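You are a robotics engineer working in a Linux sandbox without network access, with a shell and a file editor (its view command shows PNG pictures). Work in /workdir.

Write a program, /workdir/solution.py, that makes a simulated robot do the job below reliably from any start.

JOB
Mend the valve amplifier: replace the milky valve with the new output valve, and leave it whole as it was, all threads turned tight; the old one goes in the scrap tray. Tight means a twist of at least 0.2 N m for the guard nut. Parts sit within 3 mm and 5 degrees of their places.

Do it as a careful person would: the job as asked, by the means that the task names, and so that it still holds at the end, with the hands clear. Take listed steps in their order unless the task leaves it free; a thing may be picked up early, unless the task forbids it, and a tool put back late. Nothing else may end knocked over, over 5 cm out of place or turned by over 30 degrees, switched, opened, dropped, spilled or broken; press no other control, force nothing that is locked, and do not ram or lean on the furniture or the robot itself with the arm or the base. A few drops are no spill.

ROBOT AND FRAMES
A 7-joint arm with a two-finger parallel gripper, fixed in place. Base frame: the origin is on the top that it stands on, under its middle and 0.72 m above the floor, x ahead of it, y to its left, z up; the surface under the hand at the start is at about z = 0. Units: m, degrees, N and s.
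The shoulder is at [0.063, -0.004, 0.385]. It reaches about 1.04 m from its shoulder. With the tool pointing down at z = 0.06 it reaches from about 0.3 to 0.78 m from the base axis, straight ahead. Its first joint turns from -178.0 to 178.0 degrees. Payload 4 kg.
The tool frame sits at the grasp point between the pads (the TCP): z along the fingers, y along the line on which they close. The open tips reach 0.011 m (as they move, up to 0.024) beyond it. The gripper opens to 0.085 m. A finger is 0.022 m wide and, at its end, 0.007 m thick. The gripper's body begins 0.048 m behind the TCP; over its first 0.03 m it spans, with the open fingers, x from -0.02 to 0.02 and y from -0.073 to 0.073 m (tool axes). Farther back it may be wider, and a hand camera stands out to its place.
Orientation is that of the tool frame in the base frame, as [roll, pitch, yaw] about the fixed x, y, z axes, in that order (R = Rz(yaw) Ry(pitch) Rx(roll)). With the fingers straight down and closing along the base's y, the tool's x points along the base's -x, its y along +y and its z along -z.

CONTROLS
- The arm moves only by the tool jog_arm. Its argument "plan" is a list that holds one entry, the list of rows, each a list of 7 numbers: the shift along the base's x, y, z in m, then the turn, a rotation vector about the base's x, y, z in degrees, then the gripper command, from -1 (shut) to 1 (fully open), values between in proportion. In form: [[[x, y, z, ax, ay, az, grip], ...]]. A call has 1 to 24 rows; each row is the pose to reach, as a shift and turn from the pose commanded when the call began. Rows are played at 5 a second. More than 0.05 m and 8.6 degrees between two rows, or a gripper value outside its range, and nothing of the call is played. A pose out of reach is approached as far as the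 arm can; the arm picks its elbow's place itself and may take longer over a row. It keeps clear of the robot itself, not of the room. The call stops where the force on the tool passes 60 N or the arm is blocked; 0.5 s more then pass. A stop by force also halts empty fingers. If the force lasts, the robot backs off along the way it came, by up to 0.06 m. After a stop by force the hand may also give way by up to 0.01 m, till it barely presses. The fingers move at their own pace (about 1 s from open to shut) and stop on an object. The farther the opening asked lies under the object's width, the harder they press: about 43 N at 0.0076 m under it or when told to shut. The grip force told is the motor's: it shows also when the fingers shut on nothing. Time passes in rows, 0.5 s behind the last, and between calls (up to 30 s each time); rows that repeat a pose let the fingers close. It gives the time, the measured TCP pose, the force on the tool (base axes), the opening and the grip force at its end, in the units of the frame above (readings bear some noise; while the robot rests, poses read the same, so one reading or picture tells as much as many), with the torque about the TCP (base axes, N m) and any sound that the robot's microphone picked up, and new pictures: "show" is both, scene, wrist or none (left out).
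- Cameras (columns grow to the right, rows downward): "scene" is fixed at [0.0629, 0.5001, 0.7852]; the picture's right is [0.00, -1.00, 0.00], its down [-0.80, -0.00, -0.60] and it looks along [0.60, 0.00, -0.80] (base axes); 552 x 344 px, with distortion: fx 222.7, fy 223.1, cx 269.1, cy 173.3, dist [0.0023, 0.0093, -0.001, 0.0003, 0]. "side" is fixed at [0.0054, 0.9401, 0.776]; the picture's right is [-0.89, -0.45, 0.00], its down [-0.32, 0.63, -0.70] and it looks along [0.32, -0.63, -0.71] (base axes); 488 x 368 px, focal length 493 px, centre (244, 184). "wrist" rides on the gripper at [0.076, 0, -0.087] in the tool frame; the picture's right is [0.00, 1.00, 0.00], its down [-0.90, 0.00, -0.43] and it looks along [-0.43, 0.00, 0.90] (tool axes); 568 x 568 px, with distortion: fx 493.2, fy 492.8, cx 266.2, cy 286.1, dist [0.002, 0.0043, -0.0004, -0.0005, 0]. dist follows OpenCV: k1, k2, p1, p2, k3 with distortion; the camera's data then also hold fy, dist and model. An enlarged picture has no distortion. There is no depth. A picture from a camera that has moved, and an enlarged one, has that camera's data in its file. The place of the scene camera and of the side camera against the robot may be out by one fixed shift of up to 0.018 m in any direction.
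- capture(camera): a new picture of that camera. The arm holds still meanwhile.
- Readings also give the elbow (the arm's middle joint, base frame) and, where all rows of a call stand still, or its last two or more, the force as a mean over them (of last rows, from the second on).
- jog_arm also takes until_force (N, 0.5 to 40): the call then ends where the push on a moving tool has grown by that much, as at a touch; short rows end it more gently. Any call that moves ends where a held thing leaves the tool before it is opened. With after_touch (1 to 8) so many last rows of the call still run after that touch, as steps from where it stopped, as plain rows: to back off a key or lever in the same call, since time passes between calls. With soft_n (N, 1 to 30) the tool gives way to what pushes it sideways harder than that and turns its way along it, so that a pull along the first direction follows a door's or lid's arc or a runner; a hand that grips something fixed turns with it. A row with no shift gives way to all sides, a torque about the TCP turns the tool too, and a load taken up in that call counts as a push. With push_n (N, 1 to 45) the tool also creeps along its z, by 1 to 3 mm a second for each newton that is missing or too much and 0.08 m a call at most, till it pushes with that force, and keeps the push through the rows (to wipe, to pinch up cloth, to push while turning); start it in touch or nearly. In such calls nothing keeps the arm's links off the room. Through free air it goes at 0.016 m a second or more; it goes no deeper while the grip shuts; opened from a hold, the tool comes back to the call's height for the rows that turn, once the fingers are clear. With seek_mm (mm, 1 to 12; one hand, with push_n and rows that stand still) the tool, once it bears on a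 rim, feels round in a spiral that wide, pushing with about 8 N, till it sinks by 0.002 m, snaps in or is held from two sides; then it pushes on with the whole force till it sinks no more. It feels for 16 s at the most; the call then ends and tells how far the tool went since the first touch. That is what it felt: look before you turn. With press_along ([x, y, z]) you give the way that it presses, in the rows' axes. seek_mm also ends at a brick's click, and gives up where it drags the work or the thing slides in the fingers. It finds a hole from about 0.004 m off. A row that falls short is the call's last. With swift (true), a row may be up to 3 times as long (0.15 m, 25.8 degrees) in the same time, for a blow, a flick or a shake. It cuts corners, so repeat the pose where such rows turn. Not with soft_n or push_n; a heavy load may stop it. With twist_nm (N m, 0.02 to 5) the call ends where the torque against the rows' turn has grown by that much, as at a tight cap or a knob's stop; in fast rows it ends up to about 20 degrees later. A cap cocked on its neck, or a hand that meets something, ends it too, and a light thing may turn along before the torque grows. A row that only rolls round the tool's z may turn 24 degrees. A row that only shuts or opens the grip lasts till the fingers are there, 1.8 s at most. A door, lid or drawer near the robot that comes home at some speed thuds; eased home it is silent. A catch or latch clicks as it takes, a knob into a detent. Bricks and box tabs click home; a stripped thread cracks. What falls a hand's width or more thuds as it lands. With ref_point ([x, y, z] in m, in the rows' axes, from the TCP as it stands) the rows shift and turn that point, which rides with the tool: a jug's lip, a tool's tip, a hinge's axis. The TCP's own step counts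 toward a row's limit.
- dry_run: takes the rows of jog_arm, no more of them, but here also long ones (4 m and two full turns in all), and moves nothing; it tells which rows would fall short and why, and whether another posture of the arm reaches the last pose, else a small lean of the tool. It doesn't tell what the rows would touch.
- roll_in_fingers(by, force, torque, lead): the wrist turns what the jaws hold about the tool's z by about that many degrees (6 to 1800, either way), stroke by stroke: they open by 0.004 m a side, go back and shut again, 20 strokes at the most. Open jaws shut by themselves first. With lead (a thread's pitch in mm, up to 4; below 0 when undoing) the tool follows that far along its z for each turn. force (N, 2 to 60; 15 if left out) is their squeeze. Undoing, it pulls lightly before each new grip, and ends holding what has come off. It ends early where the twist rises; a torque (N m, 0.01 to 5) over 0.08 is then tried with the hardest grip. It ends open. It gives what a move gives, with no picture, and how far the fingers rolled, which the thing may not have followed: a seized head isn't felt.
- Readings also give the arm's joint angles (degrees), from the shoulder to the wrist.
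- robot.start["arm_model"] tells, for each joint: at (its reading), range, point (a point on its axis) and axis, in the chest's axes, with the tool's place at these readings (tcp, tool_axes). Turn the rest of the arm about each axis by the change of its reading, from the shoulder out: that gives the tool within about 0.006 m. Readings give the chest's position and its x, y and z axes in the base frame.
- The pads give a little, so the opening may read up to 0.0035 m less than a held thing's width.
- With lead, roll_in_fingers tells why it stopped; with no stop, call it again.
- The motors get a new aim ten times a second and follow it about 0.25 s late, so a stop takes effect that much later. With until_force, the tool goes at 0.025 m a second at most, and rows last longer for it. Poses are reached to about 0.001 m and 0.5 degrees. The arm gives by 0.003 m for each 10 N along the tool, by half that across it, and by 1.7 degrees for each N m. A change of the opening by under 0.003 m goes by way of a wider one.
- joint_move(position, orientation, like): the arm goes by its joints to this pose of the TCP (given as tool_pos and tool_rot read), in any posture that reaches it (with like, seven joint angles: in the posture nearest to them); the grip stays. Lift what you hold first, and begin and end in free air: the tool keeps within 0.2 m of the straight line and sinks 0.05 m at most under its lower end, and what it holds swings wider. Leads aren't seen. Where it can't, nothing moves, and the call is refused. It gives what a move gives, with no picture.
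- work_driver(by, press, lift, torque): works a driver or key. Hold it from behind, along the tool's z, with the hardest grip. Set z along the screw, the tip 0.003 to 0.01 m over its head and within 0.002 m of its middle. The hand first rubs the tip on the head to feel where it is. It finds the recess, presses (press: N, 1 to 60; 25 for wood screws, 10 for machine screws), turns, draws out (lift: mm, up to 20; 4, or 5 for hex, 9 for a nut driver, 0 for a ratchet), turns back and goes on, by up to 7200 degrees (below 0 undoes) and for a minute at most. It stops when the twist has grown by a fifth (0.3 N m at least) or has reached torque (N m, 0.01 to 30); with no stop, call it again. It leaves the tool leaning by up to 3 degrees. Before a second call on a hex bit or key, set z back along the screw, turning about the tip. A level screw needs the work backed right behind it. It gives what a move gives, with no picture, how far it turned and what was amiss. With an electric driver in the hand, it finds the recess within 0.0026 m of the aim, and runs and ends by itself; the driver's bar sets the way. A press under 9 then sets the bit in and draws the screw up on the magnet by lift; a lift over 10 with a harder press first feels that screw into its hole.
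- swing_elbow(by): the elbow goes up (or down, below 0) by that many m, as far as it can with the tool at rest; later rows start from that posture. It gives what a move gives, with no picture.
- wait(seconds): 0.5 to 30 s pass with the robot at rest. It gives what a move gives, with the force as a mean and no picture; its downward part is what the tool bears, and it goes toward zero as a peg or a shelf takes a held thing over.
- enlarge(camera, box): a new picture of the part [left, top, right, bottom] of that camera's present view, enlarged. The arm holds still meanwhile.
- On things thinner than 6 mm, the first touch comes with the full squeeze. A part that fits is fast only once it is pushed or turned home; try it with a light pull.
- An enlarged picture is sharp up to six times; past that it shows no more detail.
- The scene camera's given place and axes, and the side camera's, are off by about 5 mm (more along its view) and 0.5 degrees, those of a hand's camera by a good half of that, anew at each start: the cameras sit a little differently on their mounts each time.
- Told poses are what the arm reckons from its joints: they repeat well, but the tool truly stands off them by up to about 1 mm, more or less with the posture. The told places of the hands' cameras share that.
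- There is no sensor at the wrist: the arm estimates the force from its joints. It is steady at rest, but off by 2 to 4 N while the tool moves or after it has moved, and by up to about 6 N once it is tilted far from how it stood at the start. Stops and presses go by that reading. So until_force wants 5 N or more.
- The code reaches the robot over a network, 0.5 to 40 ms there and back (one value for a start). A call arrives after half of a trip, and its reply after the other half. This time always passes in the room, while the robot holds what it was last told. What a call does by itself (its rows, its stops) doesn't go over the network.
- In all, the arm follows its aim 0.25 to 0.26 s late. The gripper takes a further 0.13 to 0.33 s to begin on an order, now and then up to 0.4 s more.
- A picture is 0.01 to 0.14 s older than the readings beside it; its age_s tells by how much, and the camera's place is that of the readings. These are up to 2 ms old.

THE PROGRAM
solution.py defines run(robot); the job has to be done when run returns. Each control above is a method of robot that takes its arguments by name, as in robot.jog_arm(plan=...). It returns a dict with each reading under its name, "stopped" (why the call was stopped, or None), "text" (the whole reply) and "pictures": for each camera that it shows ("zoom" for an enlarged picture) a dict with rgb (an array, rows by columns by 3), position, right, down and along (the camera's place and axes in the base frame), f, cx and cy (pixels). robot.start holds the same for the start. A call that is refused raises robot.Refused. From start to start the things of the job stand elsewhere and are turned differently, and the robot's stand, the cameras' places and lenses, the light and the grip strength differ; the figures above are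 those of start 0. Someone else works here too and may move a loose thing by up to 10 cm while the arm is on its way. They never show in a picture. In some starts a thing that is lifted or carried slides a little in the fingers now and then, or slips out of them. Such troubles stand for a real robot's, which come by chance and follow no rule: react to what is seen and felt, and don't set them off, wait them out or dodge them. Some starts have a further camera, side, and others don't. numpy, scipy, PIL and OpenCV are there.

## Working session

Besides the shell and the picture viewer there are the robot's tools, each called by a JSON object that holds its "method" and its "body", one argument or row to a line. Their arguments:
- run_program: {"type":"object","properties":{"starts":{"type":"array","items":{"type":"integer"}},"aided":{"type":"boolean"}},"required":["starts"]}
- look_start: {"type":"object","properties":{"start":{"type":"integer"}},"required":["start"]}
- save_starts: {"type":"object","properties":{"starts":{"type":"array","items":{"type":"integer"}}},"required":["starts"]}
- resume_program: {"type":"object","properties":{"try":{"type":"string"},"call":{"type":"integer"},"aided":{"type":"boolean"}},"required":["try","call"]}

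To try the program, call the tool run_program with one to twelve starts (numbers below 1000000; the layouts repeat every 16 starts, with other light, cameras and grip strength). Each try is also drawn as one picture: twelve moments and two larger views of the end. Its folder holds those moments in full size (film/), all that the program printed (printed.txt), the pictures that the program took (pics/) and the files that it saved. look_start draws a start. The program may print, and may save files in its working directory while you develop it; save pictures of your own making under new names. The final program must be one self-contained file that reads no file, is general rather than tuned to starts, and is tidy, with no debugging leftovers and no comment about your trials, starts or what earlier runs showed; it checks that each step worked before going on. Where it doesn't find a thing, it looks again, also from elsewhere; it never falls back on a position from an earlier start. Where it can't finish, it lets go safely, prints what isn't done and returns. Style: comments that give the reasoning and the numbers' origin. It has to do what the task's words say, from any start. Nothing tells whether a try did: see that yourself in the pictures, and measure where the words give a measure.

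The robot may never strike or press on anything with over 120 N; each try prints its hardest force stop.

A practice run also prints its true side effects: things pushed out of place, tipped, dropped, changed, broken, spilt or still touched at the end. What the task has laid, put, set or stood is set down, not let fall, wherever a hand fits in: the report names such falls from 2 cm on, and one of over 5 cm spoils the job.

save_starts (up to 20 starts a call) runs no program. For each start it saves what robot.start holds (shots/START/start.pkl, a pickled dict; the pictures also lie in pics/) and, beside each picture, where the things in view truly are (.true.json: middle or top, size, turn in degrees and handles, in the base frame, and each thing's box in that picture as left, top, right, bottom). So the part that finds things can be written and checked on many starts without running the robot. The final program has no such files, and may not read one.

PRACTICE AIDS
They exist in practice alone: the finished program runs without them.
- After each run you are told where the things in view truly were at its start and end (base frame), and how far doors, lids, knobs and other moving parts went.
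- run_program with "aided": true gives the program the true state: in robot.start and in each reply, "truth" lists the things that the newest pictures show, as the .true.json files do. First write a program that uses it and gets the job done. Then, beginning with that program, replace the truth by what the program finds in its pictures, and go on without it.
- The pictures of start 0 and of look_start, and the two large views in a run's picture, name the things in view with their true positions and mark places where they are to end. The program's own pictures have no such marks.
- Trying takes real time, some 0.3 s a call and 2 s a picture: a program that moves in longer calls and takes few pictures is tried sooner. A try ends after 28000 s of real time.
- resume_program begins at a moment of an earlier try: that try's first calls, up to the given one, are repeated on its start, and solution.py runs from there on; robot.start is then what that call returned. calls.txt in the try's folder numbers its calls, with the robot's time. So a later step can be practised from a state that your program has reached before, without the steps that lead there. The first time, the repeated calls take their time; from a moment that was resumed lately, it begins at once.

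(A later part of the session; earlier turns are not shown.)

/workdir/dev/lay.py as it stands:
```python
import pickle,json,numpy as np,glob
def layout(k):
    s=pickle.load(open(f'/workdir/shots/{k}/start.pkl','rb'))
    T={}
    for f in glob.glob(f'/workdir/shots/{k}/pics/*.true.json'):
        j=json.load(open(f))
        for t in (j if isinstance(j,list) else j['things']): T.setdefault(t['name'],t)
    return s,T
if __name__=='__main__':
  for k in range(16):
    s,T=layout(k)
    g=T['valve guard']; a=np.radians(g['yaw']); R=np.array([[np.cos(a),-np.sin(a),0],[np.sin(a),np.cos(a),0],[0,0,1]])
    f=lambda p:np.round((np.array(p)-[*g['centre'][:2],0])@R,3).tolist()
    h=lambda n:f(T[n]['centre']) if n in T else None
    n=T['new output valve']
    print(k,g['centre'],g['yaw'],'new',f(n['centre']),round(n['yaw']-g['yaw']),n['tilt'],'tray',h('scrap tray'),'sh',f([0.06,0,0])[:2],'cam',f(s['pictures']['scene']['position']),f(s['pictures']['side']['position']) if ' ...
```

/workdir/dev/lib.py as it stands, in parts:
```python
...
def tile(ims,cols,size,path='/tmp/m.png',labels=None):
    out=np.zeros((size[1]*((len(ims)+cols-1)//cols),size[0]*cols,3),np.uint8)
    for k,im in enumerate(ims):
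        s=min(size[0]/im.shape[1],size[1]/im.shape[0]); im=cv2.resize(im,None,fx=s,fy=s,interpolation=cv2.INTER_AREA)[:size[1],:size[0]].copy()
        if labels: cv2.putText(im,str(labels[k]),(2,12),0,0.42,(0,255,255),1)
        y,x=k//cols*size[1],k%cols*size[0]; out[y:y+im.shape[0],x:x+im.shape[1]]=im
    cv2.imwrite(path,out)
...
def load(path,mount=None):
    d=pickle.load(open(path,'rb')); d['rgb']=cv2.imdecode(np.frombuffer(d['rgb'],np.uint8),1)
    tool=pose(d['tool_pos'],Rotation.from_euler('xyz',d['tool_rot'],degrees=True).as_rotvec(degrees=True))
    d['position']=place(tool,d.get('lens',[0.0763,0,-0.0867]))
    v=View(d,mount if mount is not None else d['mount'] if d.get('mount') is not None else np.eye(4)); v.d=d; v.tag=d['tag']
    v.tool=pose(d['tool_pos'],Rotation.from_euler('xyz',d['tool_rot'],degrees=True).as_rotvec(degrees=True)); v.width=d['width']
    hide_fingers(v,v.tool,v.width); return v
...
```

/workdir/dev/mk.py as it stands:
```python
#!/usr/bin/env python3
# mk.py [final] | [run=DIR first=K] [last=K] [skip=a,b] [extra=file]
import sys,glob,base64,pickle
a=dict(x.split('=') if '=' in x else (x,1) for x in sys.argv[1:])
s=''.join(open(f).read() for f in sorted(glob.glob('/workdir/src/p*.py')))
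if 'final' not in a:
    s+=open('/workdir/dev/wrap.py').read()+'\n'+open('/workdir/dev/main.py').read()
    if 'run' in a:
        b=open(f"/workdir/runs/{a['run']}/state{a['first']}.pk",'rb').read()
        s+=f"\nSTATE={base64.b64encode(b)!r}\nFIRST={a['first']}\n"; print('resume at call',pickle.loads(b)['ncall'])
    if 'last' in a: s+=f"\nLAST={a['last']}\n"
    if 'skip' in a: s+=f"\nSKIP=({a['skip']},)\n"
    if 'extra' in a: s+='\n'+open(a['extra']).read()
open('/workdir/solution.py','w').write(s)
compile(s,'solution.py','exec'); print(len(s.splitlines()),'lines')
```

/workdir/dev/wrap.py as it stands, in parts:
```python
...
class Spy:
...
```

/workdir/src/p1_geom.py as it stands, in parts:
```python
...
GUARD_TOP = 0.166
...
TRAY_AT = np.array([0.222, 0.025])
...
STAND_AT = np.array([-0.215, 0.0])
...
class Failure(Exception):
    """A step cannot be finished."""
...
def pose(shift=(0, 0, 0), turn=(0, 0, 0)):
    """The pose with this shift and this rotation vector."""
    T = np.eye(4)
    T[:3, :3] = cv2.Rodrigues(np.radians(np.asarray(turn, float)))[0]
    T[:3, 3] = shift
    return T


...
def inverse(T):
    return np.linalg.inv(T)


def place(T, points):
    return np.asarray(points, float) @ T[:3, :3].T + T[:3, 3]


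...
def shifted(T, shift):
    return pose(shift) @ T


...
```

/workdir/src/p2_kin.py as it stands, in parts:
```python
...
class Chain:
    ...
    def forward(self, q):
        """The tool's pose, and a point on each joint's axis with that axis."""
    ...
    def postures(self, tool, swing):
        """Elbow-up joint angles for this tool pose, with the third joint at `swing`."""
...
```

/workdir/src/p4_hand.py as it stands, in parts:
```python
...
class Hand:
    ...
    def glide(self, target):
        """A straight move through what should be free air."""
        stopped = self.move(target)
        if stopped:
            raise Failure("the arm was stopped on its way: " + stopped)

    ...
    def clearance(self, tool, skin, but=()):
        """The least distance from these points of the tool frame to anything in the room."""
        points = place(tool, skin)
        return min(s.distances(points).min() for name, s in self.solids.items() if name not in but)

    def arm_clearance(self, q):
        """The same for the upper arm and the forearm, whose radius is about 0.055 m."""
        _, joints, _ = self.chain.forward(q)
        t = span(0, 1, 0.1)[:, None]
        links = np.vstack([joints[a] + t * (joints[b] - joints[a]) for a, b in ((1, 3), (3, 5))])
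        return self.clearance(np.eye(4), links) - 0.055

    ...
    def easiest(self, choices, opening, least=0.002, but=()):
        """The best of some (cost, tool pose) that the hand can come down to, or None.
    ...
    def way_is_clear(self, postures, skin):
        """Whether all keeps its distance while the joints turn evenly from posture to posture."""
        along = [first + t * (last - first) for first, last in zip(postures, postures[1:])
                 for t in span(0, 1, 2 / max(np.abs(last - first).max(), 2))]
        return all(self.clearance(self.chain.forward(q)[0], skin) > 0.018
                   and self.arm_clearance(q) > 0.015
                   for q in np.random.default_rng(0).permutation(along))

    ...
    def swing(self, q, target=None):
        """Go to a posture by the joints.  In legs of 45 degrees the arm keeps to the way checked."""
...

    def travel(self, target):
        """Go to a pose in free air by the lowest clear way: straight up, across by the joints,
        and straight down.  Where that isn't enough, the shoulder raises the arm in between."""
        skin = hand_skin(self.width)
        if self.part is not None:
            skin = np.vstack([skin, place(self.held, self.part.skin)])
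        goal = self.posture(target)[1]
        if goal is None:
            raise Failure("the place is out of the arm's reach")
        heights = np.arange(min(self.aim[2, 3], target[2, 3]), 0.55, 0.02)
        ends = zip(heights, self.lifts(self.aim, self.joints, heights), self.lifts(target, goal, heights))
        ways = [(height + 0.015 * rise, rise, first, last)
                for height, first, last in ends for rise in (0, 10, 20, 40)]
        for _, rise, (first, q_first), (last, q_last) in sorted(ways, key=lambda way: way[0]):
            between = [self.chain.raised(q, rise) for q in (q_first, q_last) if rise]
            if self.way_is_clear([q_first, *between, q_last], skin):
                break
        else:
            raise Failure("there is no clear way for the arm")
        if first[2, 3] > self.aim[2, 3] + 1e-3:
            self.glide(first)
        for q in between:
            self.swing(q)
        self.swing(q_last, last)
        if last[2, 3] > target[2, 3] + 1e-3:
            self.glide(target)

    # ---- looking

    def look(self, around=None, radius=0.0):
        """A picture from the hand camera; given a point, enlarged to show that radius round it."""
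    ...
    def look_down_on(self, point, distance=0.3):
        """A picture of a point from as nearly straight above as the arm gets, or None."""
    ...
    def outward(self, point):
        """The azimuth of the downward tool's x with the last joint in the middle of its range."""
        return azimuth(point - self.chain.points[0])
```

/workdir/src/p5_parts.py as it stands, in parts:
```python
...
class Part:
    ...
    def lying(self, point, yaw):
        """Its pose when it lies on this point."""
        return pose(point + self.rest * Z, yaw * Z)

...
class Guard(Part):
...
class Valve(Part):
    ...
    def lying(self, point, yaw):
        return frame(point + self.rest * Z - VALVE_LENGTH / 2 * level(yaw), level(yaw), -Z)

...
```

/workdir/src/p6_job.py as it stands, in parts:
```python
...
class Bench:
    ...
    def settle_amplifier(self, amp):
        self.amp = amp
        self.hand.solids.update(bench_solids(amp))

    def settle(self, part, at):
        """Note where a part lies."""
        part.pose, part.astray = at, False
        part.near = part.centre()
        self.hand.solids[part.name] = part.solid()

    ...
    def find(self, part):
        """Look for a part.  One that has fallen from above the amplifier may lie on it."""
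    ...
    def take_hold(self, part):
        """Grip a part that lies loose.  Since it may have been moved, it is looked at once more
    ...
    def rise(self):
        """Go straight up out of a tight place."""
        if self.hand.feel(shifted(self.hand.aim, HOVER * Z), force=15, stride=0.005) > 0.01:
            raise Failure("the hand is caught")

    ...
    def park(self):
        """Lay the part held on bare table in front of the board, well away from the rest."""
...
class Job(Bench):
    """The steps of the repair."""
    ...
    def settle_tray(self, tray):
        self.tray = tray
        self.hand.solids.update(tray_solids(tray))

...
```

{"method": "run_program", "body": {
  "starts": [15,4,1,6],
  "aided": true
}}

```text
start 15: the program ran to its end; ended at 931 s after 395 calls; force stops 0; side effects: none; picture: runs/018_start15/film.png
truly, at the start (base frame, m): valve guard middle [0.587, 0.177, 0.158], turned -135.0 degrees; rectifier valve middle [0.627, 0.216, 0.111], turned -135.0 degrees; new output valve middle [0.709, 0.287, 0.025], turned -134.0 degrees; red driver valve middle [0.547, 0.137, 0.111], turned -135.0 degrees; guard nut middle [0.661, 0.251, 0.172], turned -135.0 degrees; guard nut middle [0.513, 0.102, 0.172], turned -135.0 degrees; milky valve middle [0.587, 0.177, 0.111], turned -135.0 degrees; scrap tray inside top [0.448, 0.002, 0.013], turned -135.0 degrees; boom microphone middle [0.573, -0.248, 0.287], turned 45.0 degrees; valve amplifier middle [0.607, 0.156, 0.092], turned -135.0 degrees; scrap tray middle [0.448, 0.002, 0.023], turned -135.0 degrees
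truly, at the end (base frame, m): valve guard middle [0.586, 0.176, 0.158], turned -135.0 degrees; rectifier valve middle [0.626, 0.216, 0.111], turned -135.0 degrees; new output valve middle [0.587, 0.176, 0.111], turned 33.0 degrees; red driver valve middle [0.547, 0.137, 0.111], turned -135.0 degrees; guard nut middle [0.661, 0.25, 0.172], turned -166.0 degrees; guard nut middle [0.513, 0.102, 0.172], turned 6.0 degrees; milky valve middle [0.443, 0.002, 0.028], turned 0.0 degrees; scrap tray inside top [0.448, 0.002, 0.013], turned -135.0 degrees; valve amplifier middle [0.607, 0.156, 0.092], turned -135.0 degrees; red work board middle [0.605, 0.159, 0.013], turned -135.0 degrees; amplifier leaflet middle [0.823, -0.003, 0.133], turned -130.0 degrees; scrap tray middle [0.448, 0.002, 0.023], turned -135.0 degrees; boom microphone middle [0.573, -0.248, 0.287], turned 45.0 degrees
[395 t931] done; cpu 47

start 4: the program ran to its end; ended at 10 s after 3 calls; force stops 0; side effects: none; picture: runs/018_start4/film.png
truly, at the start (base frame, m): valve guard middle [0.516, 0.106, 0.158], turned -135.0 degrees; rectifier valve middle [0.556, 0.146, 0.111], turned -135.0 degrees; new output valve middle [0.616, 0.303, 0.024], turned -94.0 degrees; red driver valve middle [0.477, 0.066, 0.111], turned -135.0 degrees; guard nut middle [0.59, 0.18, 0.172], turned -135.0 degrees; guard nut middle [0.442, 0.032, 0.172], turned -135.0 degrees; milky valve middle [0.516, 0.106, 0.111], turned -135.0 degrees; scrap tray inside top [0.377, -0.069, 0.013], turned -135.0 degrees; boom microphone middle [0.502, -0.318, 0.287], turned 45.0 degrees; valve amplifier middle [0.537, 0.085, 0.092], turned -135.0 degrees; scrap tray middle [0.377, -0.069, 0.023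], turned -135.0 degrees; red work board middle [0.534, 0.088, 0.013], turned -135.0 degrees; amplifier leaflet middle [0.737, -0.103, 0.133], turned -135.0 degrees
truly, at the end (base frame, m): valve guard middle [0.516, 0.106, 0.158], turned -135.0 degrees; rectifier valve middle [0.556, 0.146, 0.111], turned -135.0 degrees; new output valve middle [0.616, 0.303, 0.024], turned -94.0 degrees; red driver valve middle [0.477, 0.066, 0.111], turned -135.0 degrees; guard nut middle [0.59, 0.18, 0.172], turned -135.0 degrees; guard nut middle [0.442, 0.032, 0.172], turned -135.0 degrees; milky valve middle [0.516, 0.106, 0.111], turned -135.0 degrees; scrap tray inside top [0.377, -0.069, 0.013], turned -135.0 degrees; boom microphone middle [0.502, -0.318, 0.287], turned 45.0 degrees
[3 t10] FAILED find the amplifier and the new valve Refused('it found no way there; nothing moved')

start 1: the program ran to its end; ended at 674 s after 329 calls; force stops 0; side effects: none; picture: runs/018_start1/film.png
truly, at the start (base frame, m): valve guard middle [0.552, 0.212, 0.158], turned -135.0 degrees; rectifier valve middle [0.591, 0.252, 0.111], turned -135.0 degrees; new output valve middle [0.782, 0.334, 0.025], turned 163.0 degrees; red driver valve middle [0.512, 0.172, 0.111], turned -135.0 degrees; guard nut middle [0.626, 0.286, 0.172], turned -135.0 degrees; guard nut middle [0.477, 0.138, 0.172], turned -135.0 degrees; milky valve middle [0.552, 0.212, 0.111], turned -135.0 degrees; scrap tray inside top [0.412, 0.037, 0.013], turned -135.0 degrees; boom microphone middle [0.537, -0.212, 0.287], turned 45.0 degrees; valve amplifier middle [0.572, 0.192, 0.092], turned -135.0 degrees
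truly, at the end (base frame, m): valve guard middle [0.552, 0.212, 0.159], turned -135.0 degrees; rectifier valve middle [0.592, 0.252, 0.111], turned -135.0 degrees; new output valve middle [0.552, 0.212, 0.111], turned -60.0 degrees; red driver valve middle [0.513, 0.172, 0.111], turned -135.0 degrees; guard nut middle [0.64, 0.329, 0.016], turned 114.0 degrees; guard nut middle [0.549, 0.496, 0.007], turned -22.0 degrees; milky valve middle [0.408, 0.037, 0.028], turned 0.0 degrees; scrap tray inside top [0.413, 0.037, 0.013], turned -135.0 degrees; valve amplifier middle [0.573, 0.192, 0.092], turned -135.0 degrees; red work board middle [0.57, 0.194, 0.013], turned -135.0 degrees; scrap tray middle [0.413, 0.037, 0.023], turned -135.0 degrees; amplifier leaflet middle [0.817, -0.013, 0.133], turned -135.0 degrees
Trying again: the new valve has to be gripped another way.
Trying again: the second nut slipped out of the fingers.
Trying again: the second nut slipped out of the fingers.
[329 t674] FAILED tighten the second nut Failure("the fingers can't get at the second nut")

start 6: the program ran to its end; ended at 888 s after 386 calls; force stops 0; side effects: none; picture: runs/018_start6/film.png
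truly, at the start (base frame, m): valve guard middle [0.29, 0.49, 0.158], turned -90.0 degrees; rectifier valve middle [0.29, 0.546, 0.111], turned -90.0 degrees; new output valve middle [0.256, 0.769, 0.023], turned -9.0 degrees; red driver valve middle [0.29, 0.434, 0.111], turned -90.0 degrees; guard nut middle [0.29, 0.595, 0.172], turned -90.0 degrees; guard nut middle [0.29, 0.385, 0.172], turned -90.0 degrees; milky valve middle [0.29, 0.49, 0.111], turned -90.0 degrees; scrap tray inside top [0.315, 0.268, 0.013], turned -90.0 degrees
truly, at the end (base frame, m): valve guard middle [0.29, 0.491, 0.158], turned -90.0 degrees; rectifier valve middle [0.29, 0.546, 0.111], turned -90.0 degrees; new output valve middle [0.29, 0.49, 0.111], turned 117.0 degrees; red driver valve middle [0.29, 0.434, 0.111], turned -90.0 degrees; guard nut middle [0.29, 0.595, 0.172], turned -123.0 degrees; guard nut middle [0.29, 0.385, 0.172], turned 53.0 degrees; milky valve middle [0.316, 0.267, 0.028], turned -60.0 degrees; scrap tray inside top [0.315, 0.268, 0.013], turned -90.0 degrees; valve amplifier middle [0.319, 0.49, 0.092], turned -90.0 degrees; red work board middle [0.315, 0.49, 0.013], turned -90.0 degrees; scrap tray middle [0.315, 0.268, 0.023], turned -90.0 degrees; boom microphone middle [0.58, 0.18, 0.287], turned 90.0 degrees; amplifier leaflet middle [0.609, 0.519, 0.133], turned -97.0 degrees
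[386 t888] done; cpu 37
```

```bash
cd /workdir; cat runs/018_start4/log.txt | cut -c1-260 | head -12; awk '/===== 9/,0' runs/018_start1/log.txt | cut -c1-230 | head -120
```

```text
# ===== 0 find the amplifier and the new valve call 0
# > locate_amplifier
1 joint t7 {like: [-135,-21,-83,93,-40,92,-127]} | [432.3,-55.8,478.8] [165.5,14.0,178.2] F [1.0,-1.5,-1.0] Mz 0.17 w 0.0853 0.0 [-136,-22,-82,93,-41,93,-126] 
2 joint t10 {like: [-100,-16,-62,97,-31,81,-94]} | [420.7,-33.3,498.8] [-171.0,17.7,-132.8] F [-1.0,-1.3,1.1] Mz 0.17 w 0.0853 0.1 [-98,-15,-62,97,-30,80,-96] 
3 joint_move REFUSED it found no way there; nothing moved
# FAILED find the amplifier and the new valve Refused('it found no way there; nothing moved')
Traceback (most recent call last):
  File "solution.py", line 1729, in run
    try: job.persist(step)
         ~~~~~~~~~~~^^^^^^
  File "solution.py", line 1328, in persist
    return attempt()
# ===== 9 tighten the second nut call 289
# > take_hold second nut
290 jog_a t606 {n: 1,end: [0.0,0.0,0.0,0.0,0.0,0.0,36]} | [551.6,212.9,215.3] [-179.9,-0.6,45.6] F [1.61,-1.3,0.71] Mz 0.02 w 0.0363 0.0 [22,41,-2,84,1,55,22] 
291 joint t609 {like: [45,56,0,58,0,66,0]} | [506.8,451.4,188.8] [-180.0,0.0,44.9] F [0.1,-2.0,1.0] Mz 0.16 w 0.0363 0.0 [45,56,-1,58,1,66,-1] 
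292 jog_a t610 {n: 5,end: [0.0,0.0,-120.0,0.0,0.0,0.0,36]} | [506.2,451.8,68.0] [-180.0,0.0,44.9] F [1.7,-1.8,-0.7] Mz -0.11 w 0.0363 0.1 [45,65,-1,61,1,54,-1] 
293 enlarge sight
# sight second nut (array([0.62, 0.87, 0.  , 0.  , 0.  , 0.  ]), 'true-est [1.15 0.75 0.5 ] tilt 0')
294 jog_a t612 {n: 1,end: [0.6,0.9,0.0,-0.0,0.0,0.0,36]} | [506.7,453.0,68.1] [-180.0,0.0,44.9] F [2.5,-1.8,0.5] Mz -0.09 w 0.0363 0.0 [45,65,-1,61,1,54,-1] 
295 jog_a t615 {until_force: 7,n: 14,end: [0.0,0.0,-40.0,-0.0,0.0,0.0,36]} | [506.7,453.2,27.6] [-180.0,0.0,44.9] F [4.0,-3.1,1.5] Mz 0.1 w 0.0363 0.0 [45,69,-1,60,1,51,-1] 
# feel short 0.1
296 jog_a t617 {n: 1,end: [0.0,0.0,0.0,0.0,0.0,0.0,0]} | [506.7,453.2,27.7] [-180.0,0.0,44.9] F [3.9,-2.93,1.42] Mz 0.1 w 0.024 44.9 [45,69,-1,60,1,51,-1] 
297 jog_a t619 {until_force: 15,n: 9,end: [0.0,0.0,40.0,0.0,0.0,0.0,0]} | [506.8,453.1,68.0] [-180.0,0.0,44.9] F [2.0,-0.9,1.3] Mz 0.11 w 0.024 44.4 [45,65,-1,61,1,54,-1] 
# feel short -0.5
# > start_nut second nut
298 jog_a t620 {n: 3,end: [0.0,0.0,80.0,0.0,0.0,0.0,0]} | [506.8,453.2,148.4] [-180.0,0.0,44.9] F [3.0,-2.6,2.2] Mz 0.08 w 0.0 1.0 [45,58,-1,60,1,62,-1] 
299 jog_a t621 {until_force: 15,n: 9,end: [0.0,0.0,40.0,0.0,0.0,0.0,0]} | [506.8,453.1,148.1] [-180.0,0.0,44.9] F [1.3,-1.4,1.0] Mz 0.16 w 0.0 36.1 [45,59,-1,59,1,62,-1] stopped in row 2: the held thing left the tool; the commande
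300 jog_a t623 {until_force: 15,n: 8,end: [0.0,0.0,39.4,0.0,0.0,0.0,0]} | [507.2,452.9,188.3] [-180.0,0.0,44.9] F [2.0,-1.5,1.2] Mz 0.13 w 0.0 36.3 [45,56,-2,58,1,67,-1] 
# feel short -0.8
# > take_hold second nut
# > find second nut
301 joint t627 {like: [45,42,0,91,0,26,0]} | [497.8,442.8,190.9] [179.9,-20.6,45.4] F [2.9,-0.9,1.1] Mz 0.11 w 0.0 36.3 [45,42,0,90,0,26,0] 
302 jog_a t629 {n: 1,end: [0.0,0.0,0.0,0.0,0.0,0.0,85]} | [497.9,442.9,191.1] [179.9,-20.6,45.5] F [2.44,-1.06,1.53] Mz 0.12 w 0.0851 0.1 [45,42,0,90,0,26,0] 
303 capture find
# spot second nut 0.95 121 true-est [1.54 0.47 0.5 ] tilt 180
304 jog_a t631 {n: 1,end: [0.0,0.0,0.0,0.0,0.0,0.0,36]} | [497.9,442.9,191.1] [179.9,-20.6,45.5] F [2.69,-1.4,1.56] Mz 0.12 w 0.0361 0.0 [45,42,0,90,0,26,0] 
305 joint t633 {like: [47,65,0,60,0,54,-2]} | [494.1,467.2,67.2] [180.0,-0.1,45.1] F [1.9,-2.6,2.5] Mz 0.13 w 0.0361 0.0 [47,65,0,60,0,54,-2] 
306 enlarge sight
# sight second nut (array([1.98, 0.56, 0.  , 0.  , 0.  , 0.  ]), 'true-est [-0.44 -0.09  0.5 ] tilt 180')
307 jog_a t634 {n: 1,end: [2.0,0.6,0.0,0.0,0.0,0.0,36]} | [496.2,468.2,67.6] [180.0,-0.2,45.1] F [2.2,-3.2,2.1] Mz 0.22 w 0.0361 0.0 [47,66,0,60,0,54,-2] 
308 jog_a t637 {until_force: 7,n: 14,end: [0.0,0.0,-40.0,0.0,0.0,0.0,36]} | [496.3,468.1,27.6] [180.0,-0.2,45.1] F [2.4,-3.6,1.2] Mz 0.24 w 0.0361 0.1 [47,69,0,59,0,51,-2] 
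# feel short 0.1
309 jog_a t638 {n: 1,end: [0.0,0.0,0.0,0.0,0.0,0.0,0]} | [496.1,468.2,27.7] [180.0,-0.2,45.1] F [3.01,-3.56,1.26] Mz 0.21 w 0.024 44.8 [47,69,0,60,0,51,-2] 
310 jog_a t641 {until_force: 15,n: 9,end: [0.0,0.0,40.0,0.0,0.0,0.0,0]} | [496.0,468.3,68.1] [180.0,-0.2,45.1] F [3.0,-2.4,0.6] Mz 0.09 w 0.024 44.8 [47,65,0,60,0,54,-2] 
# feel short -0.6
# > start_nut second nut
311 jog_a t642 {n: 3,end: [0.0,0.0,60.0,0.0,0.0,0.0,0]} | [496.0,467.6,127.5] [180.0,-0.1,45.1] F [1.3,-3.6,-1.0] Mz 0.01 w 0.024 45.1 [47,60,0,59,0,60,-2] 
312 joint t644 {like: [27,53,0,55,0,72,0]} | [624.4,287.7,234.1] [-179.9,0.2,27.0] F [1.0,-2.1,0.4] Mz 0.12 w 0.024 45.1 [27,53,0,55,0,72,0] 
313 jog_a t646 {n: 8,end: [0.0,0.0,0.0,0.0,0.0,90.0,0]} | [624.3,287.5,233.4] [179.8,-0.2,117.0] F [2.2,0.0,1.7] Mz -0.02 w 0.024 44.7 [19,54,-20,55,16,73,81] 
314 jog_a t646 {n: 1,end: [0.0,-0.1,-23.8,0.0,0.0,0.0,0]} | [624.8,287.1,210.4] [179.7,-0.2,116.8] F [0.7,-1.3,2.3] Mz 0.19 w 0.024 44.6 [19,55,-19,57,17,70,81] 
315 jog_a t649 {until_force: 6,n: 10,end: [0.0,0.0,-18.0,0.0,0.0,0.0,0]} | [625.0,287.4,196.0] [179.9,-0.2,116.8] F [1.0,-1.9,1.2] Mz 0.14 w 0.024 44.3 [19,56,-19,58,17,68,81] stopped in row 10: the force on the tool changed by as
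316 jog_a t650 {until_force: 6,n: 3,end: [0.0,0.0,-4.3,0.0,0.0,0.0,0]} | [625.1,287.5,196.0] [179.7,-0.2,116.8] F [1.7,-2.1,6.2] Mz 0.11 w 0.024 44.7 [19,56,-19,58,17,68,81] 
# feel short 4.3
317 jog_a t651 {n: 1,end: [0.0,0.0,-1.5,0.0,0.0,0.0,0]} | [625.1,287.5,195.9] [179.7,-0.2,116.8] F [0.7,-2.5,8.7] Mz 0.12 w 0.024 45.0 [19,56,-19,58,17,68,81] 
318 jog_a t655 {n: 15,end: [-0.0,-0.0,-0.5,-0.0,-0.0,-180.0,0]} | [626.6,286.0,195.7] [180.0,-0.2,-63.0] F [1.2,-3.2,9.2] Mz -0.04 w 0.024 44.9 [36,56,21,58,-18,69,-80] 
319 jog_a t656 {n: 1,end: [0.0,0.0,1.5,0.0,0.0,0.0,0]} | [626.5,286.0,195.7] [180.0,-0.2,-63.0] F [1.8,-3.1,7.1] Mz -0.05 w 0.024 44.6 [36,56,21,58,-18,69,-80] 
320 jog_a t658 {until_force: 6,n: 7,end: [0.0,0.0,12.0,0.0,0.0,0.0,0]} | [625.5,286.5,201.7] [179.9,-0.1,-63.0] F [3.5,-3.2,0.1] Mz -0.1 w 0.024 44.3 [35,55,21,58,-18,70,-80] stopped in row 7: the force on the tool changed by as m
321 jog_a t658 {until_force: 6,n: 1,end: [0.0,0.0,1.5,0.0,0.0,0.0,0]} | [625.4,286.5,201.7] [179.9,-0.2,-63.0] F [4.7,-4.6,-1.6] Mz -0.11 w 0.024 45.4 [36,55,21,58,-18,70,-80] 
# feel short 1.5
322 jog_a t662 {n: 15,end: [0.0,0.0,0.0,0.0,0.0,180.0,0]} | [624.6,287.4,202.3] [179.9,-0.2,116.8] F [3.1,-1.6,0.4] Mz -0.05 w 0.024 44.7 [19,56,-20,57,17,69,80] 
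323 jog_a t663 {n: 1,end: [-0.6,1.2,6.5,0.0,0.0,0.0,0]} | [624.1,288.1,210.0] [179.9,-0.2,116.8] F [3.6,-2.7,-1.4] Mz -0.06 w 0.024 45.3 [19,56,-20,57,17,70,80] 
324 jog_a t665 {until_force: 6,n: 10,end: [0.0,0.0,-18.0,0.0,0.0,0.0,0]} | [624.1,288.2,200.7] [179.9,-0.2,116.7] F [2.2,-2.6,0.1] Mz -0.01 w 0.0128 44.6 [19,56,-20,57,17,69,80] stopped in row 9: the force on the tool changed by a
325 jog_a t667 {until_force: 15,n: 9,end: [0.0,0.0,40.0,0.0,0.0,0.0,0]} | [624.1,288.5,240.6] [179.9,-0.2,116.8] F [-0.3,-2.8,0.2] Mz -0.09 w 0.0128 44.7 [19,54,-20,54,17,74,81] 
# feel short 0.1
# > take_hold second nut
# > find second nut
326 joint t671 {like: [31,56,0,50,0,72,56]} | [623.9,340.6,224.2] [178.3,-0.6,87.3] F [1.4,-3.8,-0.1] Mz -0.06 w 0.0128 44.7 [31,56,-1,51,1,72,56] 
327 jog_a t672 {n: 2,end: [0.0,0.0,-40.0,0.0,0.0,0.0,0]} | [623.6,340.3,184.4] [178.3,-0.6,87.3] F [1.4,-0.9,1.8] Mz -0.09 w 0.0128 44.6 [31,58,-1,54,1,67,56] 
328 jog_a t674 {n: 1,end: [0.0,0.0,0.0,0.0,0.0,0.0,85]} | [623.1,340.3,183.9] [178.3,-0.6,87.3] F [1.4,-1.77,1.14] Mz -0.09 w 0.0851 0.1 [31,58,-1,54,1,67,56] 
329 capture find
# spot second nut 0.78 20 true-est [2.38 5.31 0.5 ] tilt 0
# > nudge second nut
# FAILED tighten the second nut Failure("the fingers can't get at the second nut")
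Traceback (most recent call last):
  File "solution.py", line 1729, in run
    try: job.persist(step)
         ~~~~~~~~~~~^^^^^^
  File "solution.py", line 1328, in persist
    return attempt()
  File "solution.py", line 1452, in put_on_nut
    self.lift_nut(nut)
    ~~~~~~~~~~~~~^^^^^
  File "solution.py", line 1410, in lift_nut
    self.take_hold(nut)
    ~~~~~~~~~~~~~~^^^^^
  File "solution.py", line 1704, in g
    try: out=_f(*a,**k)
             ~~^^^^^^^^
  File "solution.py", line 1217, in take_hold
    self.nudge(part)
    ~~~~~~~~~~^^^^^^
  File "solution.py", line 1704, in g
    try: out=_f(*a,**k)
             ~~^^^^^^^^
  File "solution.py", line 1275, in nudge
    raise Failure(f"the fingers can't get at the {part.name}")
<run_path>.Failure: the fingers can't get at the second nut
```

View /workdir/runs/018_start1/film.png

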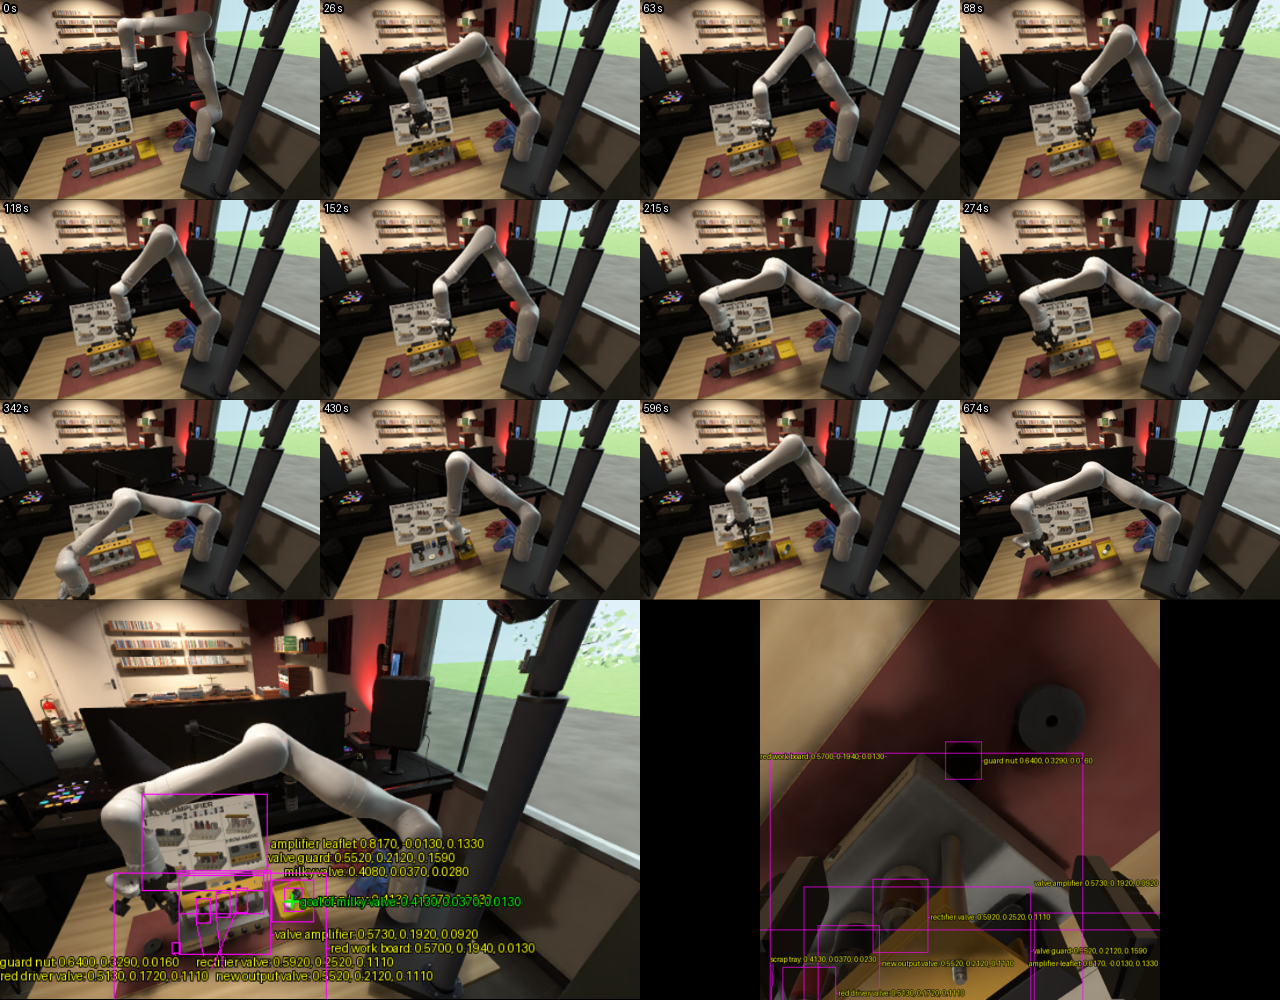

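```bash
cd /workdir && for r in 1 15 6; do echo == $r; grep -E '^# (measure|sight|spot|domes|> nudge)' runs/018_start$r/log.txt | sed 's/array//; s/true-est//' | tr -s ' ' | cut -c1-130; done; cat > /tmp/t4.py <<'E'
exec(open('/workdir/dev/lib.py').read())
vs=[load(f'/workdir/runs/018_start1/v{n}.pkl') for n in (293,306,303,329)]
ims=[np.clip((v.rgb[...,::-1]/255)**0.5*255,0,255).astype(np.uint8) for v in vs]
tile(ims,2,(500,500))
E
python3 /tmp/t4.py
```

```text
== 1
# spot new valve 0.46 60 [92.87 -7.97 0.6 ] tilt 92
# spot new valve 0.87 1841 [2.43 0.25 0.6 ] tilt 92
# measure first nut [0. 0. 0. 0. 0. 0.] [ 0.12 -0.44 2.2 ] tilt 0
# measure second nut [ 0. 0. 0. 0. -0. 0.] [2.04 1.25 1.6 ] tilt 0
# sight guard (([ 0.67, -0.36, 0.11, -0.18, 0.16, -0.13]), ' [ 0.27 -0.03 0.39] tilt 0')
# measure guard [ 0.14 0.32 -0.41 -0.06 0.38 -0.04] [ 1.49 -0.12 0.8 ] tilt 0
# measure guard [-0.18 0.08 0.01 0.07 -0.03 0.12] [ 0.81 0.06 -0.31] tilt 0
# domes {0.0: np.float32(4.946244), 0.056: np.float32(2.7552176), -0.056: np.float32(3.5797927)}
# measure milky valve [-0. 0. -2.18 0. 0. 0. ] [ 0.94 -0.42 0.14] tilt 90
# spot milky valve 0.79 121 [ 1.44 1.97 -0.4 ] tilt 91
# sight new valve None
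# spot new valve 0.72 121 [1.43 1.92 0.6 ] tilt 92
# sight new valve (([-0.81, -0.25, 0. , 0. , 0. , -1.11]), ' [1.43 2.48 0.6 ] tilt 92')
# measure new valve [0. 0. 1.04 0. 0. 0. ] [1.02 1.36 0.8 ] tilt 92
# measure new valve [-1.92 -0.16 0.56 -0. 4.11 0. ] [ 1.64 -1.11 1.66] tilt 92
# sight new valve (([-4.28, -1.28, -0. , 0. , -0. , 1.8 ]), ' [ 0.37 0.86 -0.4 ] tilt 91')
# measure new valve [ 0. 0. -0.47 0. 0. 0. ] [ 1.17 1.19 -0.37] tilt 91
# measure new valve [ 0. 0. -0.74 0. 0. 0. ] [ 1.42 -0.81 1.61] tilt 0
# sight guard (([-0.11, 0.59, 0.15, 0.11, -0.39, 0.2 ]), ' [ 0.95 -0.29 0.35] tilt 0')
# measure guard [ 0.33 0.32 -0.44 0.02 -0.5 0.22] [ 0.59 -0.54 0.29] tilt 0
# sight guard (([-0.12, 0.3 , -0.08, -0.25, 0.3 , 0.18]), ' [ 0.66 -0.39 0.88] tilt 0')
# sight second nut (([0.62, 0.87, 0. , 0. , 0. , 0. ]), ' [1.15 0.75 0.5 ] tilt 0')
# spot second nut 0.95 121 [1.54 0.47 0.5 ] tilt 180
# sight second nut (([1.98, 0.56, 0. , 0. , 0. , 0. ]), ' [-0.44 -0.09 0.5 ] tilt 180')
# spot second nut 0.78 20 [2.38 5.31 0.5 ] tilt 0
# > nudge second nut
== 15
# spot new valve 0.50 62 [ -5.59 -17.17 0.6 ] tilt 92
# spot new valve 0.70 1856 [-0.04 2.49 0.6 ] tilt 92
# measure first nut [0. 0. 0. 0. 0. 0.] [0.11 0.57 1.2 ] tilt 0
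# measure second nut [0. 0. 0. 0. 0. 0.] [-0.45 0.54 -0.4 ] tilt 0
# sight guard (([-0.11, -0.12, -0.17, -0.34, 0.21, -0.04]), ' [0.48 0.78 0.67] tilt 0')
# measure guard [-0.46 0.32 0.25 0.01 0.2 -0.04] [0.09 1.48 0.42] tilt 0
# measure guard [-0.02 0.19 -0.04 0.07 0.03 0.07] [-0.23 0.72 0.46] tilt 0
# domes {0.0: np.float32(5.426507), 0.056: np.float32(3.2458718), -0.056: np.float32(3.9778368)}
# measure milky valve [-4.49 0.62 -1.26 -0.15 1.57 0. ] [0.81 1.07 0.21] tilt 92
# spot milky valve 0.78 121 [ 1.49 1.95 -0.4 ] tilt 91
# > nudge new valve
# spot new valve 0.84 121 [ 0.27 3.26 -0.4 ] tilt 91
# sight new valve (([-1.09, 1.59, 0. , 0. , 0. , -0.56]), ' [ 1.05 1.37 -0.4 ] tilt 91')
# measure new valve [ 0. 0. -0.96 0. -0. 0. ] [-0.5 1.83 0.33] tilt 91
# measure new valve [-0. 0. 0.54 0. -0. 0. ] [0.34 0.27 0.11] tilt 1
# sight guard (([-0.22, 0.34, 0.34, -0.14, -0.03, 0.06]), ' [-0.08 1.74 0.16] tilt 0')
# measure guard [-0.32 0.31 -0.37 0.03 -0.08 -0.23] [-0.13 0.7 0.52] tilt 0
# sight guard (([-0.93, -0.76, -0.15, -0.22, 0.01, -0.16]), ' [0.02 1.27 0.57] tilt 0')
# sight second nut (([-0.06, -0.87, 0. , 0. , 0. , 0. ]), ' [0.27 1.98 0.5 ] tilt 0')
# sight first nut (([-0.14, -0.38, 0. , 0. , 0. , 0. ]), ' [-0.17 1.15 0.5 ] tilt 0')
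== 6
# spot new valve 0.61 60 [ 1.29 10.5 -1.4 ] tilt 90
# measure first nut [ 0. 0. 0. 0. -0. 0.] [ 1.02 -0.41 2.3 ] tilt 0
# measure second nut [ 0. 0. 0. 0. -0. 0.] [ 0.45 -0.38 0.5 ] tilt 0
# sight guard (([-0.03, 0.14, -0.38, -0.28, -0.08, -0.1 ]), ' [ 1.06 -0.27 0.88] tilt 0')
# measure guard [-0.35 -0.39 -0.08 -0.01 0.08 -0.33] [ 1.36 -0.63 0.96] tilt 0
# measure guard [-0.19 0.26 0.21 0.01 -0.15 0.21] [ 0.07 -0.56 0.05] tilt 0
# domes {0.0: np.float32(5.3373485), 0.056: np.float32(3.421209), -0.056: np.float32(3.8066401)}
# measure milky valve [ 0. 0. -0.87 0. -0. 0. ] [0.88 0.29 0.43] tilt 93
# spot milky valve 0.80 121 [ 1.01 1.85 -0.4 ] tilt 91
# sight new valve None
# spot new valve 0.81 119 [ 1.29 -0.39 -1.4 ] tilt 90
# sight new valve (([ 0.3 , -1.25, 0. , 0. , 0. , -1.11]), ' [ 1.85 0.72 -1.4 ] tilt 90')
# measure new valve [ 3.67 -0.8 -1.62 -0.04 0.33 0. ] [ 2.16 -1.67 2.13] tilt 90
# measure new valve [ 3.15 0.79 3.9 0.1 -4.62 0. ] [-0.84 -0.88 0.23] tilt 4
# sight guard (([ 0.59, -0.28, -0.15, -0.07, 0.35, 0.03]), ' [ 0.47 -0.09 0.65] tilt 0')
# measure guard [-0.05 -0.45 -7.16 -0.03 0.05 -0.29] [ 0.76 -0.79 0.01] tilt 0
# sight guard (([ 0.49, 0.49, 0.07, -0.08, -0.11, 0.21]), ' [ 0.85 -0.11 0.89] tilt 0')
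# sight second nut (([-0.31, 0.09, 0. , 0. , 0. , 0. ]), ' [ 1.22 -0.4 0.5 ] tilt 0')
# sight first nut (([0.19, 0.65, 0. , 0. , 0. , 0. ]), ' [ 0.67 -0.97 0.5 ] tilt 0')
```

View /tmp/m.png

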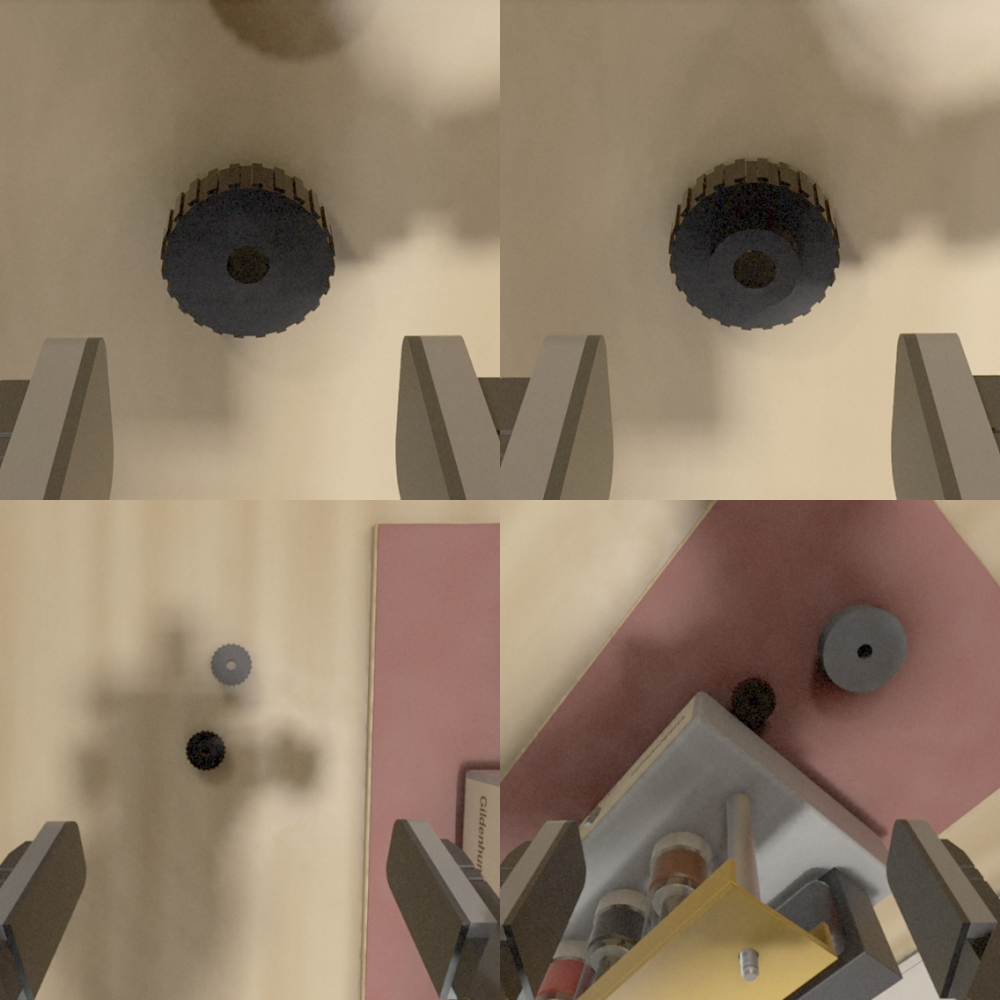

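```bash
cd /workdir && python3 - <<'E'
def sub(p,*pairs):
    p='/workdir/'+p; s=open(p).read()
    for a,b in pairs:
        assert s.count(a)==1,(p,a,s.count(a)); s=s.replace(a,b)
    open(p,'w').write(s)
sub('src/p4_hand.py',('''        return all(self.clearance(self.chain.forward(q)[0], skin) > 0.018
                   and self.arm_clearance(q) > 0.015
''','''        room = min(0.05, *[self.arm_clearance(q) - 0.005 for q in (postures[0], postures[-1])])
        return all(self.clearance(self.chain.forward(q)[0], skin) > 0.018
                   and self.arm_clearance(q) > room
'''),
('''    def travel(self, target):''','''    def travel(self, target, rises=(0, 10, 20, 40)):'''),
('for rise in (0, 10, 20, 40)]','for rise in rises]'),
('''        for q in between:
            self.swing(q)
        self.swing(q_last, last)
''','''        try:
            for q in between:
                self.swing(q)
            self.swing(q_last, last)
        except self.robot.Refused:  # the robot's own check keeps other margins
            if len(rises) == 1:
                raise Failure("the robot finds no way for the arm")
            return self.travel(target, rises[1:])
'''))
E
cat > dev/e30.py <<'E'
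def run(robot):
    r=Spy(robot); r.note=lambda *a:print('#',*a,file=r.log,flush=True)
    job=Job(r); hand=r.hand=job.hand; r.mount=lambda:hand.mount
    g=r.T('valve guard'); job.settle_amplifier(pose([*g['centre'][:2],0],[0,0,g['yaw']]))
    job.settle_tray(job.amp@pose((*TRAY_AT,0))); job.settle(Guard('guard',job.amp@pose(GUARD_TOP*Z)),job.amp@pose(GUARD_TOP*Z))
    v=Valve("new valve", job.amp @ pose((*STAND_AT, 0))); job.find(v)
    job.front = hand.look_down_on(place(job.amp, (-0.1, -0.19, 0)), 0.42)
    out=[]
    for k in range(7):
        try:
            job.take_hold(v); t0=r.t; z0=hand.tool[2,3]
            def rel():
                t=r.T('new output valve'); return place(inverse(hand.tool),t['centre'])*1000
            p0=rel(); job.rise(); ev=[]
            top=None
            for i in range(4):
                if i==0: hand.glide(shifted(hand.aim,0.08*Z))
                else:
                    T=hand.easiest([(abs(y-180),v.lying(place(job.amp,(-0.2+0.1*(i%2),-0.22,0.12)),hand.outward(job.amp[:3,3])+y)@inverse(hand.held)) for y in range(0,360,30)],0.04)
                    hand.travel(T)
                d=rel()-p0
                if np.linalg.norm(d)>2: ev.append('s%d%s'%(i,np.round(d).astype(int).tolist())); p0=rel()
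            job.park(); out.append(''.join(ev) or '-')
        except Lost as e:
            h=hand.tool[2,3]-z0; dt=r.t-t0; rep=r.wait(seconds=1.5); r.capture(camera='wrist'); t=r.T('new output valve')
            out.append('LOST(%s dt%.1f h%.0f d%s tilt%s %s)'%(str(e)[-12:],dt,h*1000,None if t is None else np.round((np.array(t['centre'])-v.near)*1000).astype(int).tolist(),t and t['tilt'],hand.heard[-30:]))
            job.rise()
        except Failure as e:
            out.append('FAIL '+str(e)); break
    print(*out)
E
python3 dev/mk.py extra=dev/e30.py
```

```text
1790 lines
```

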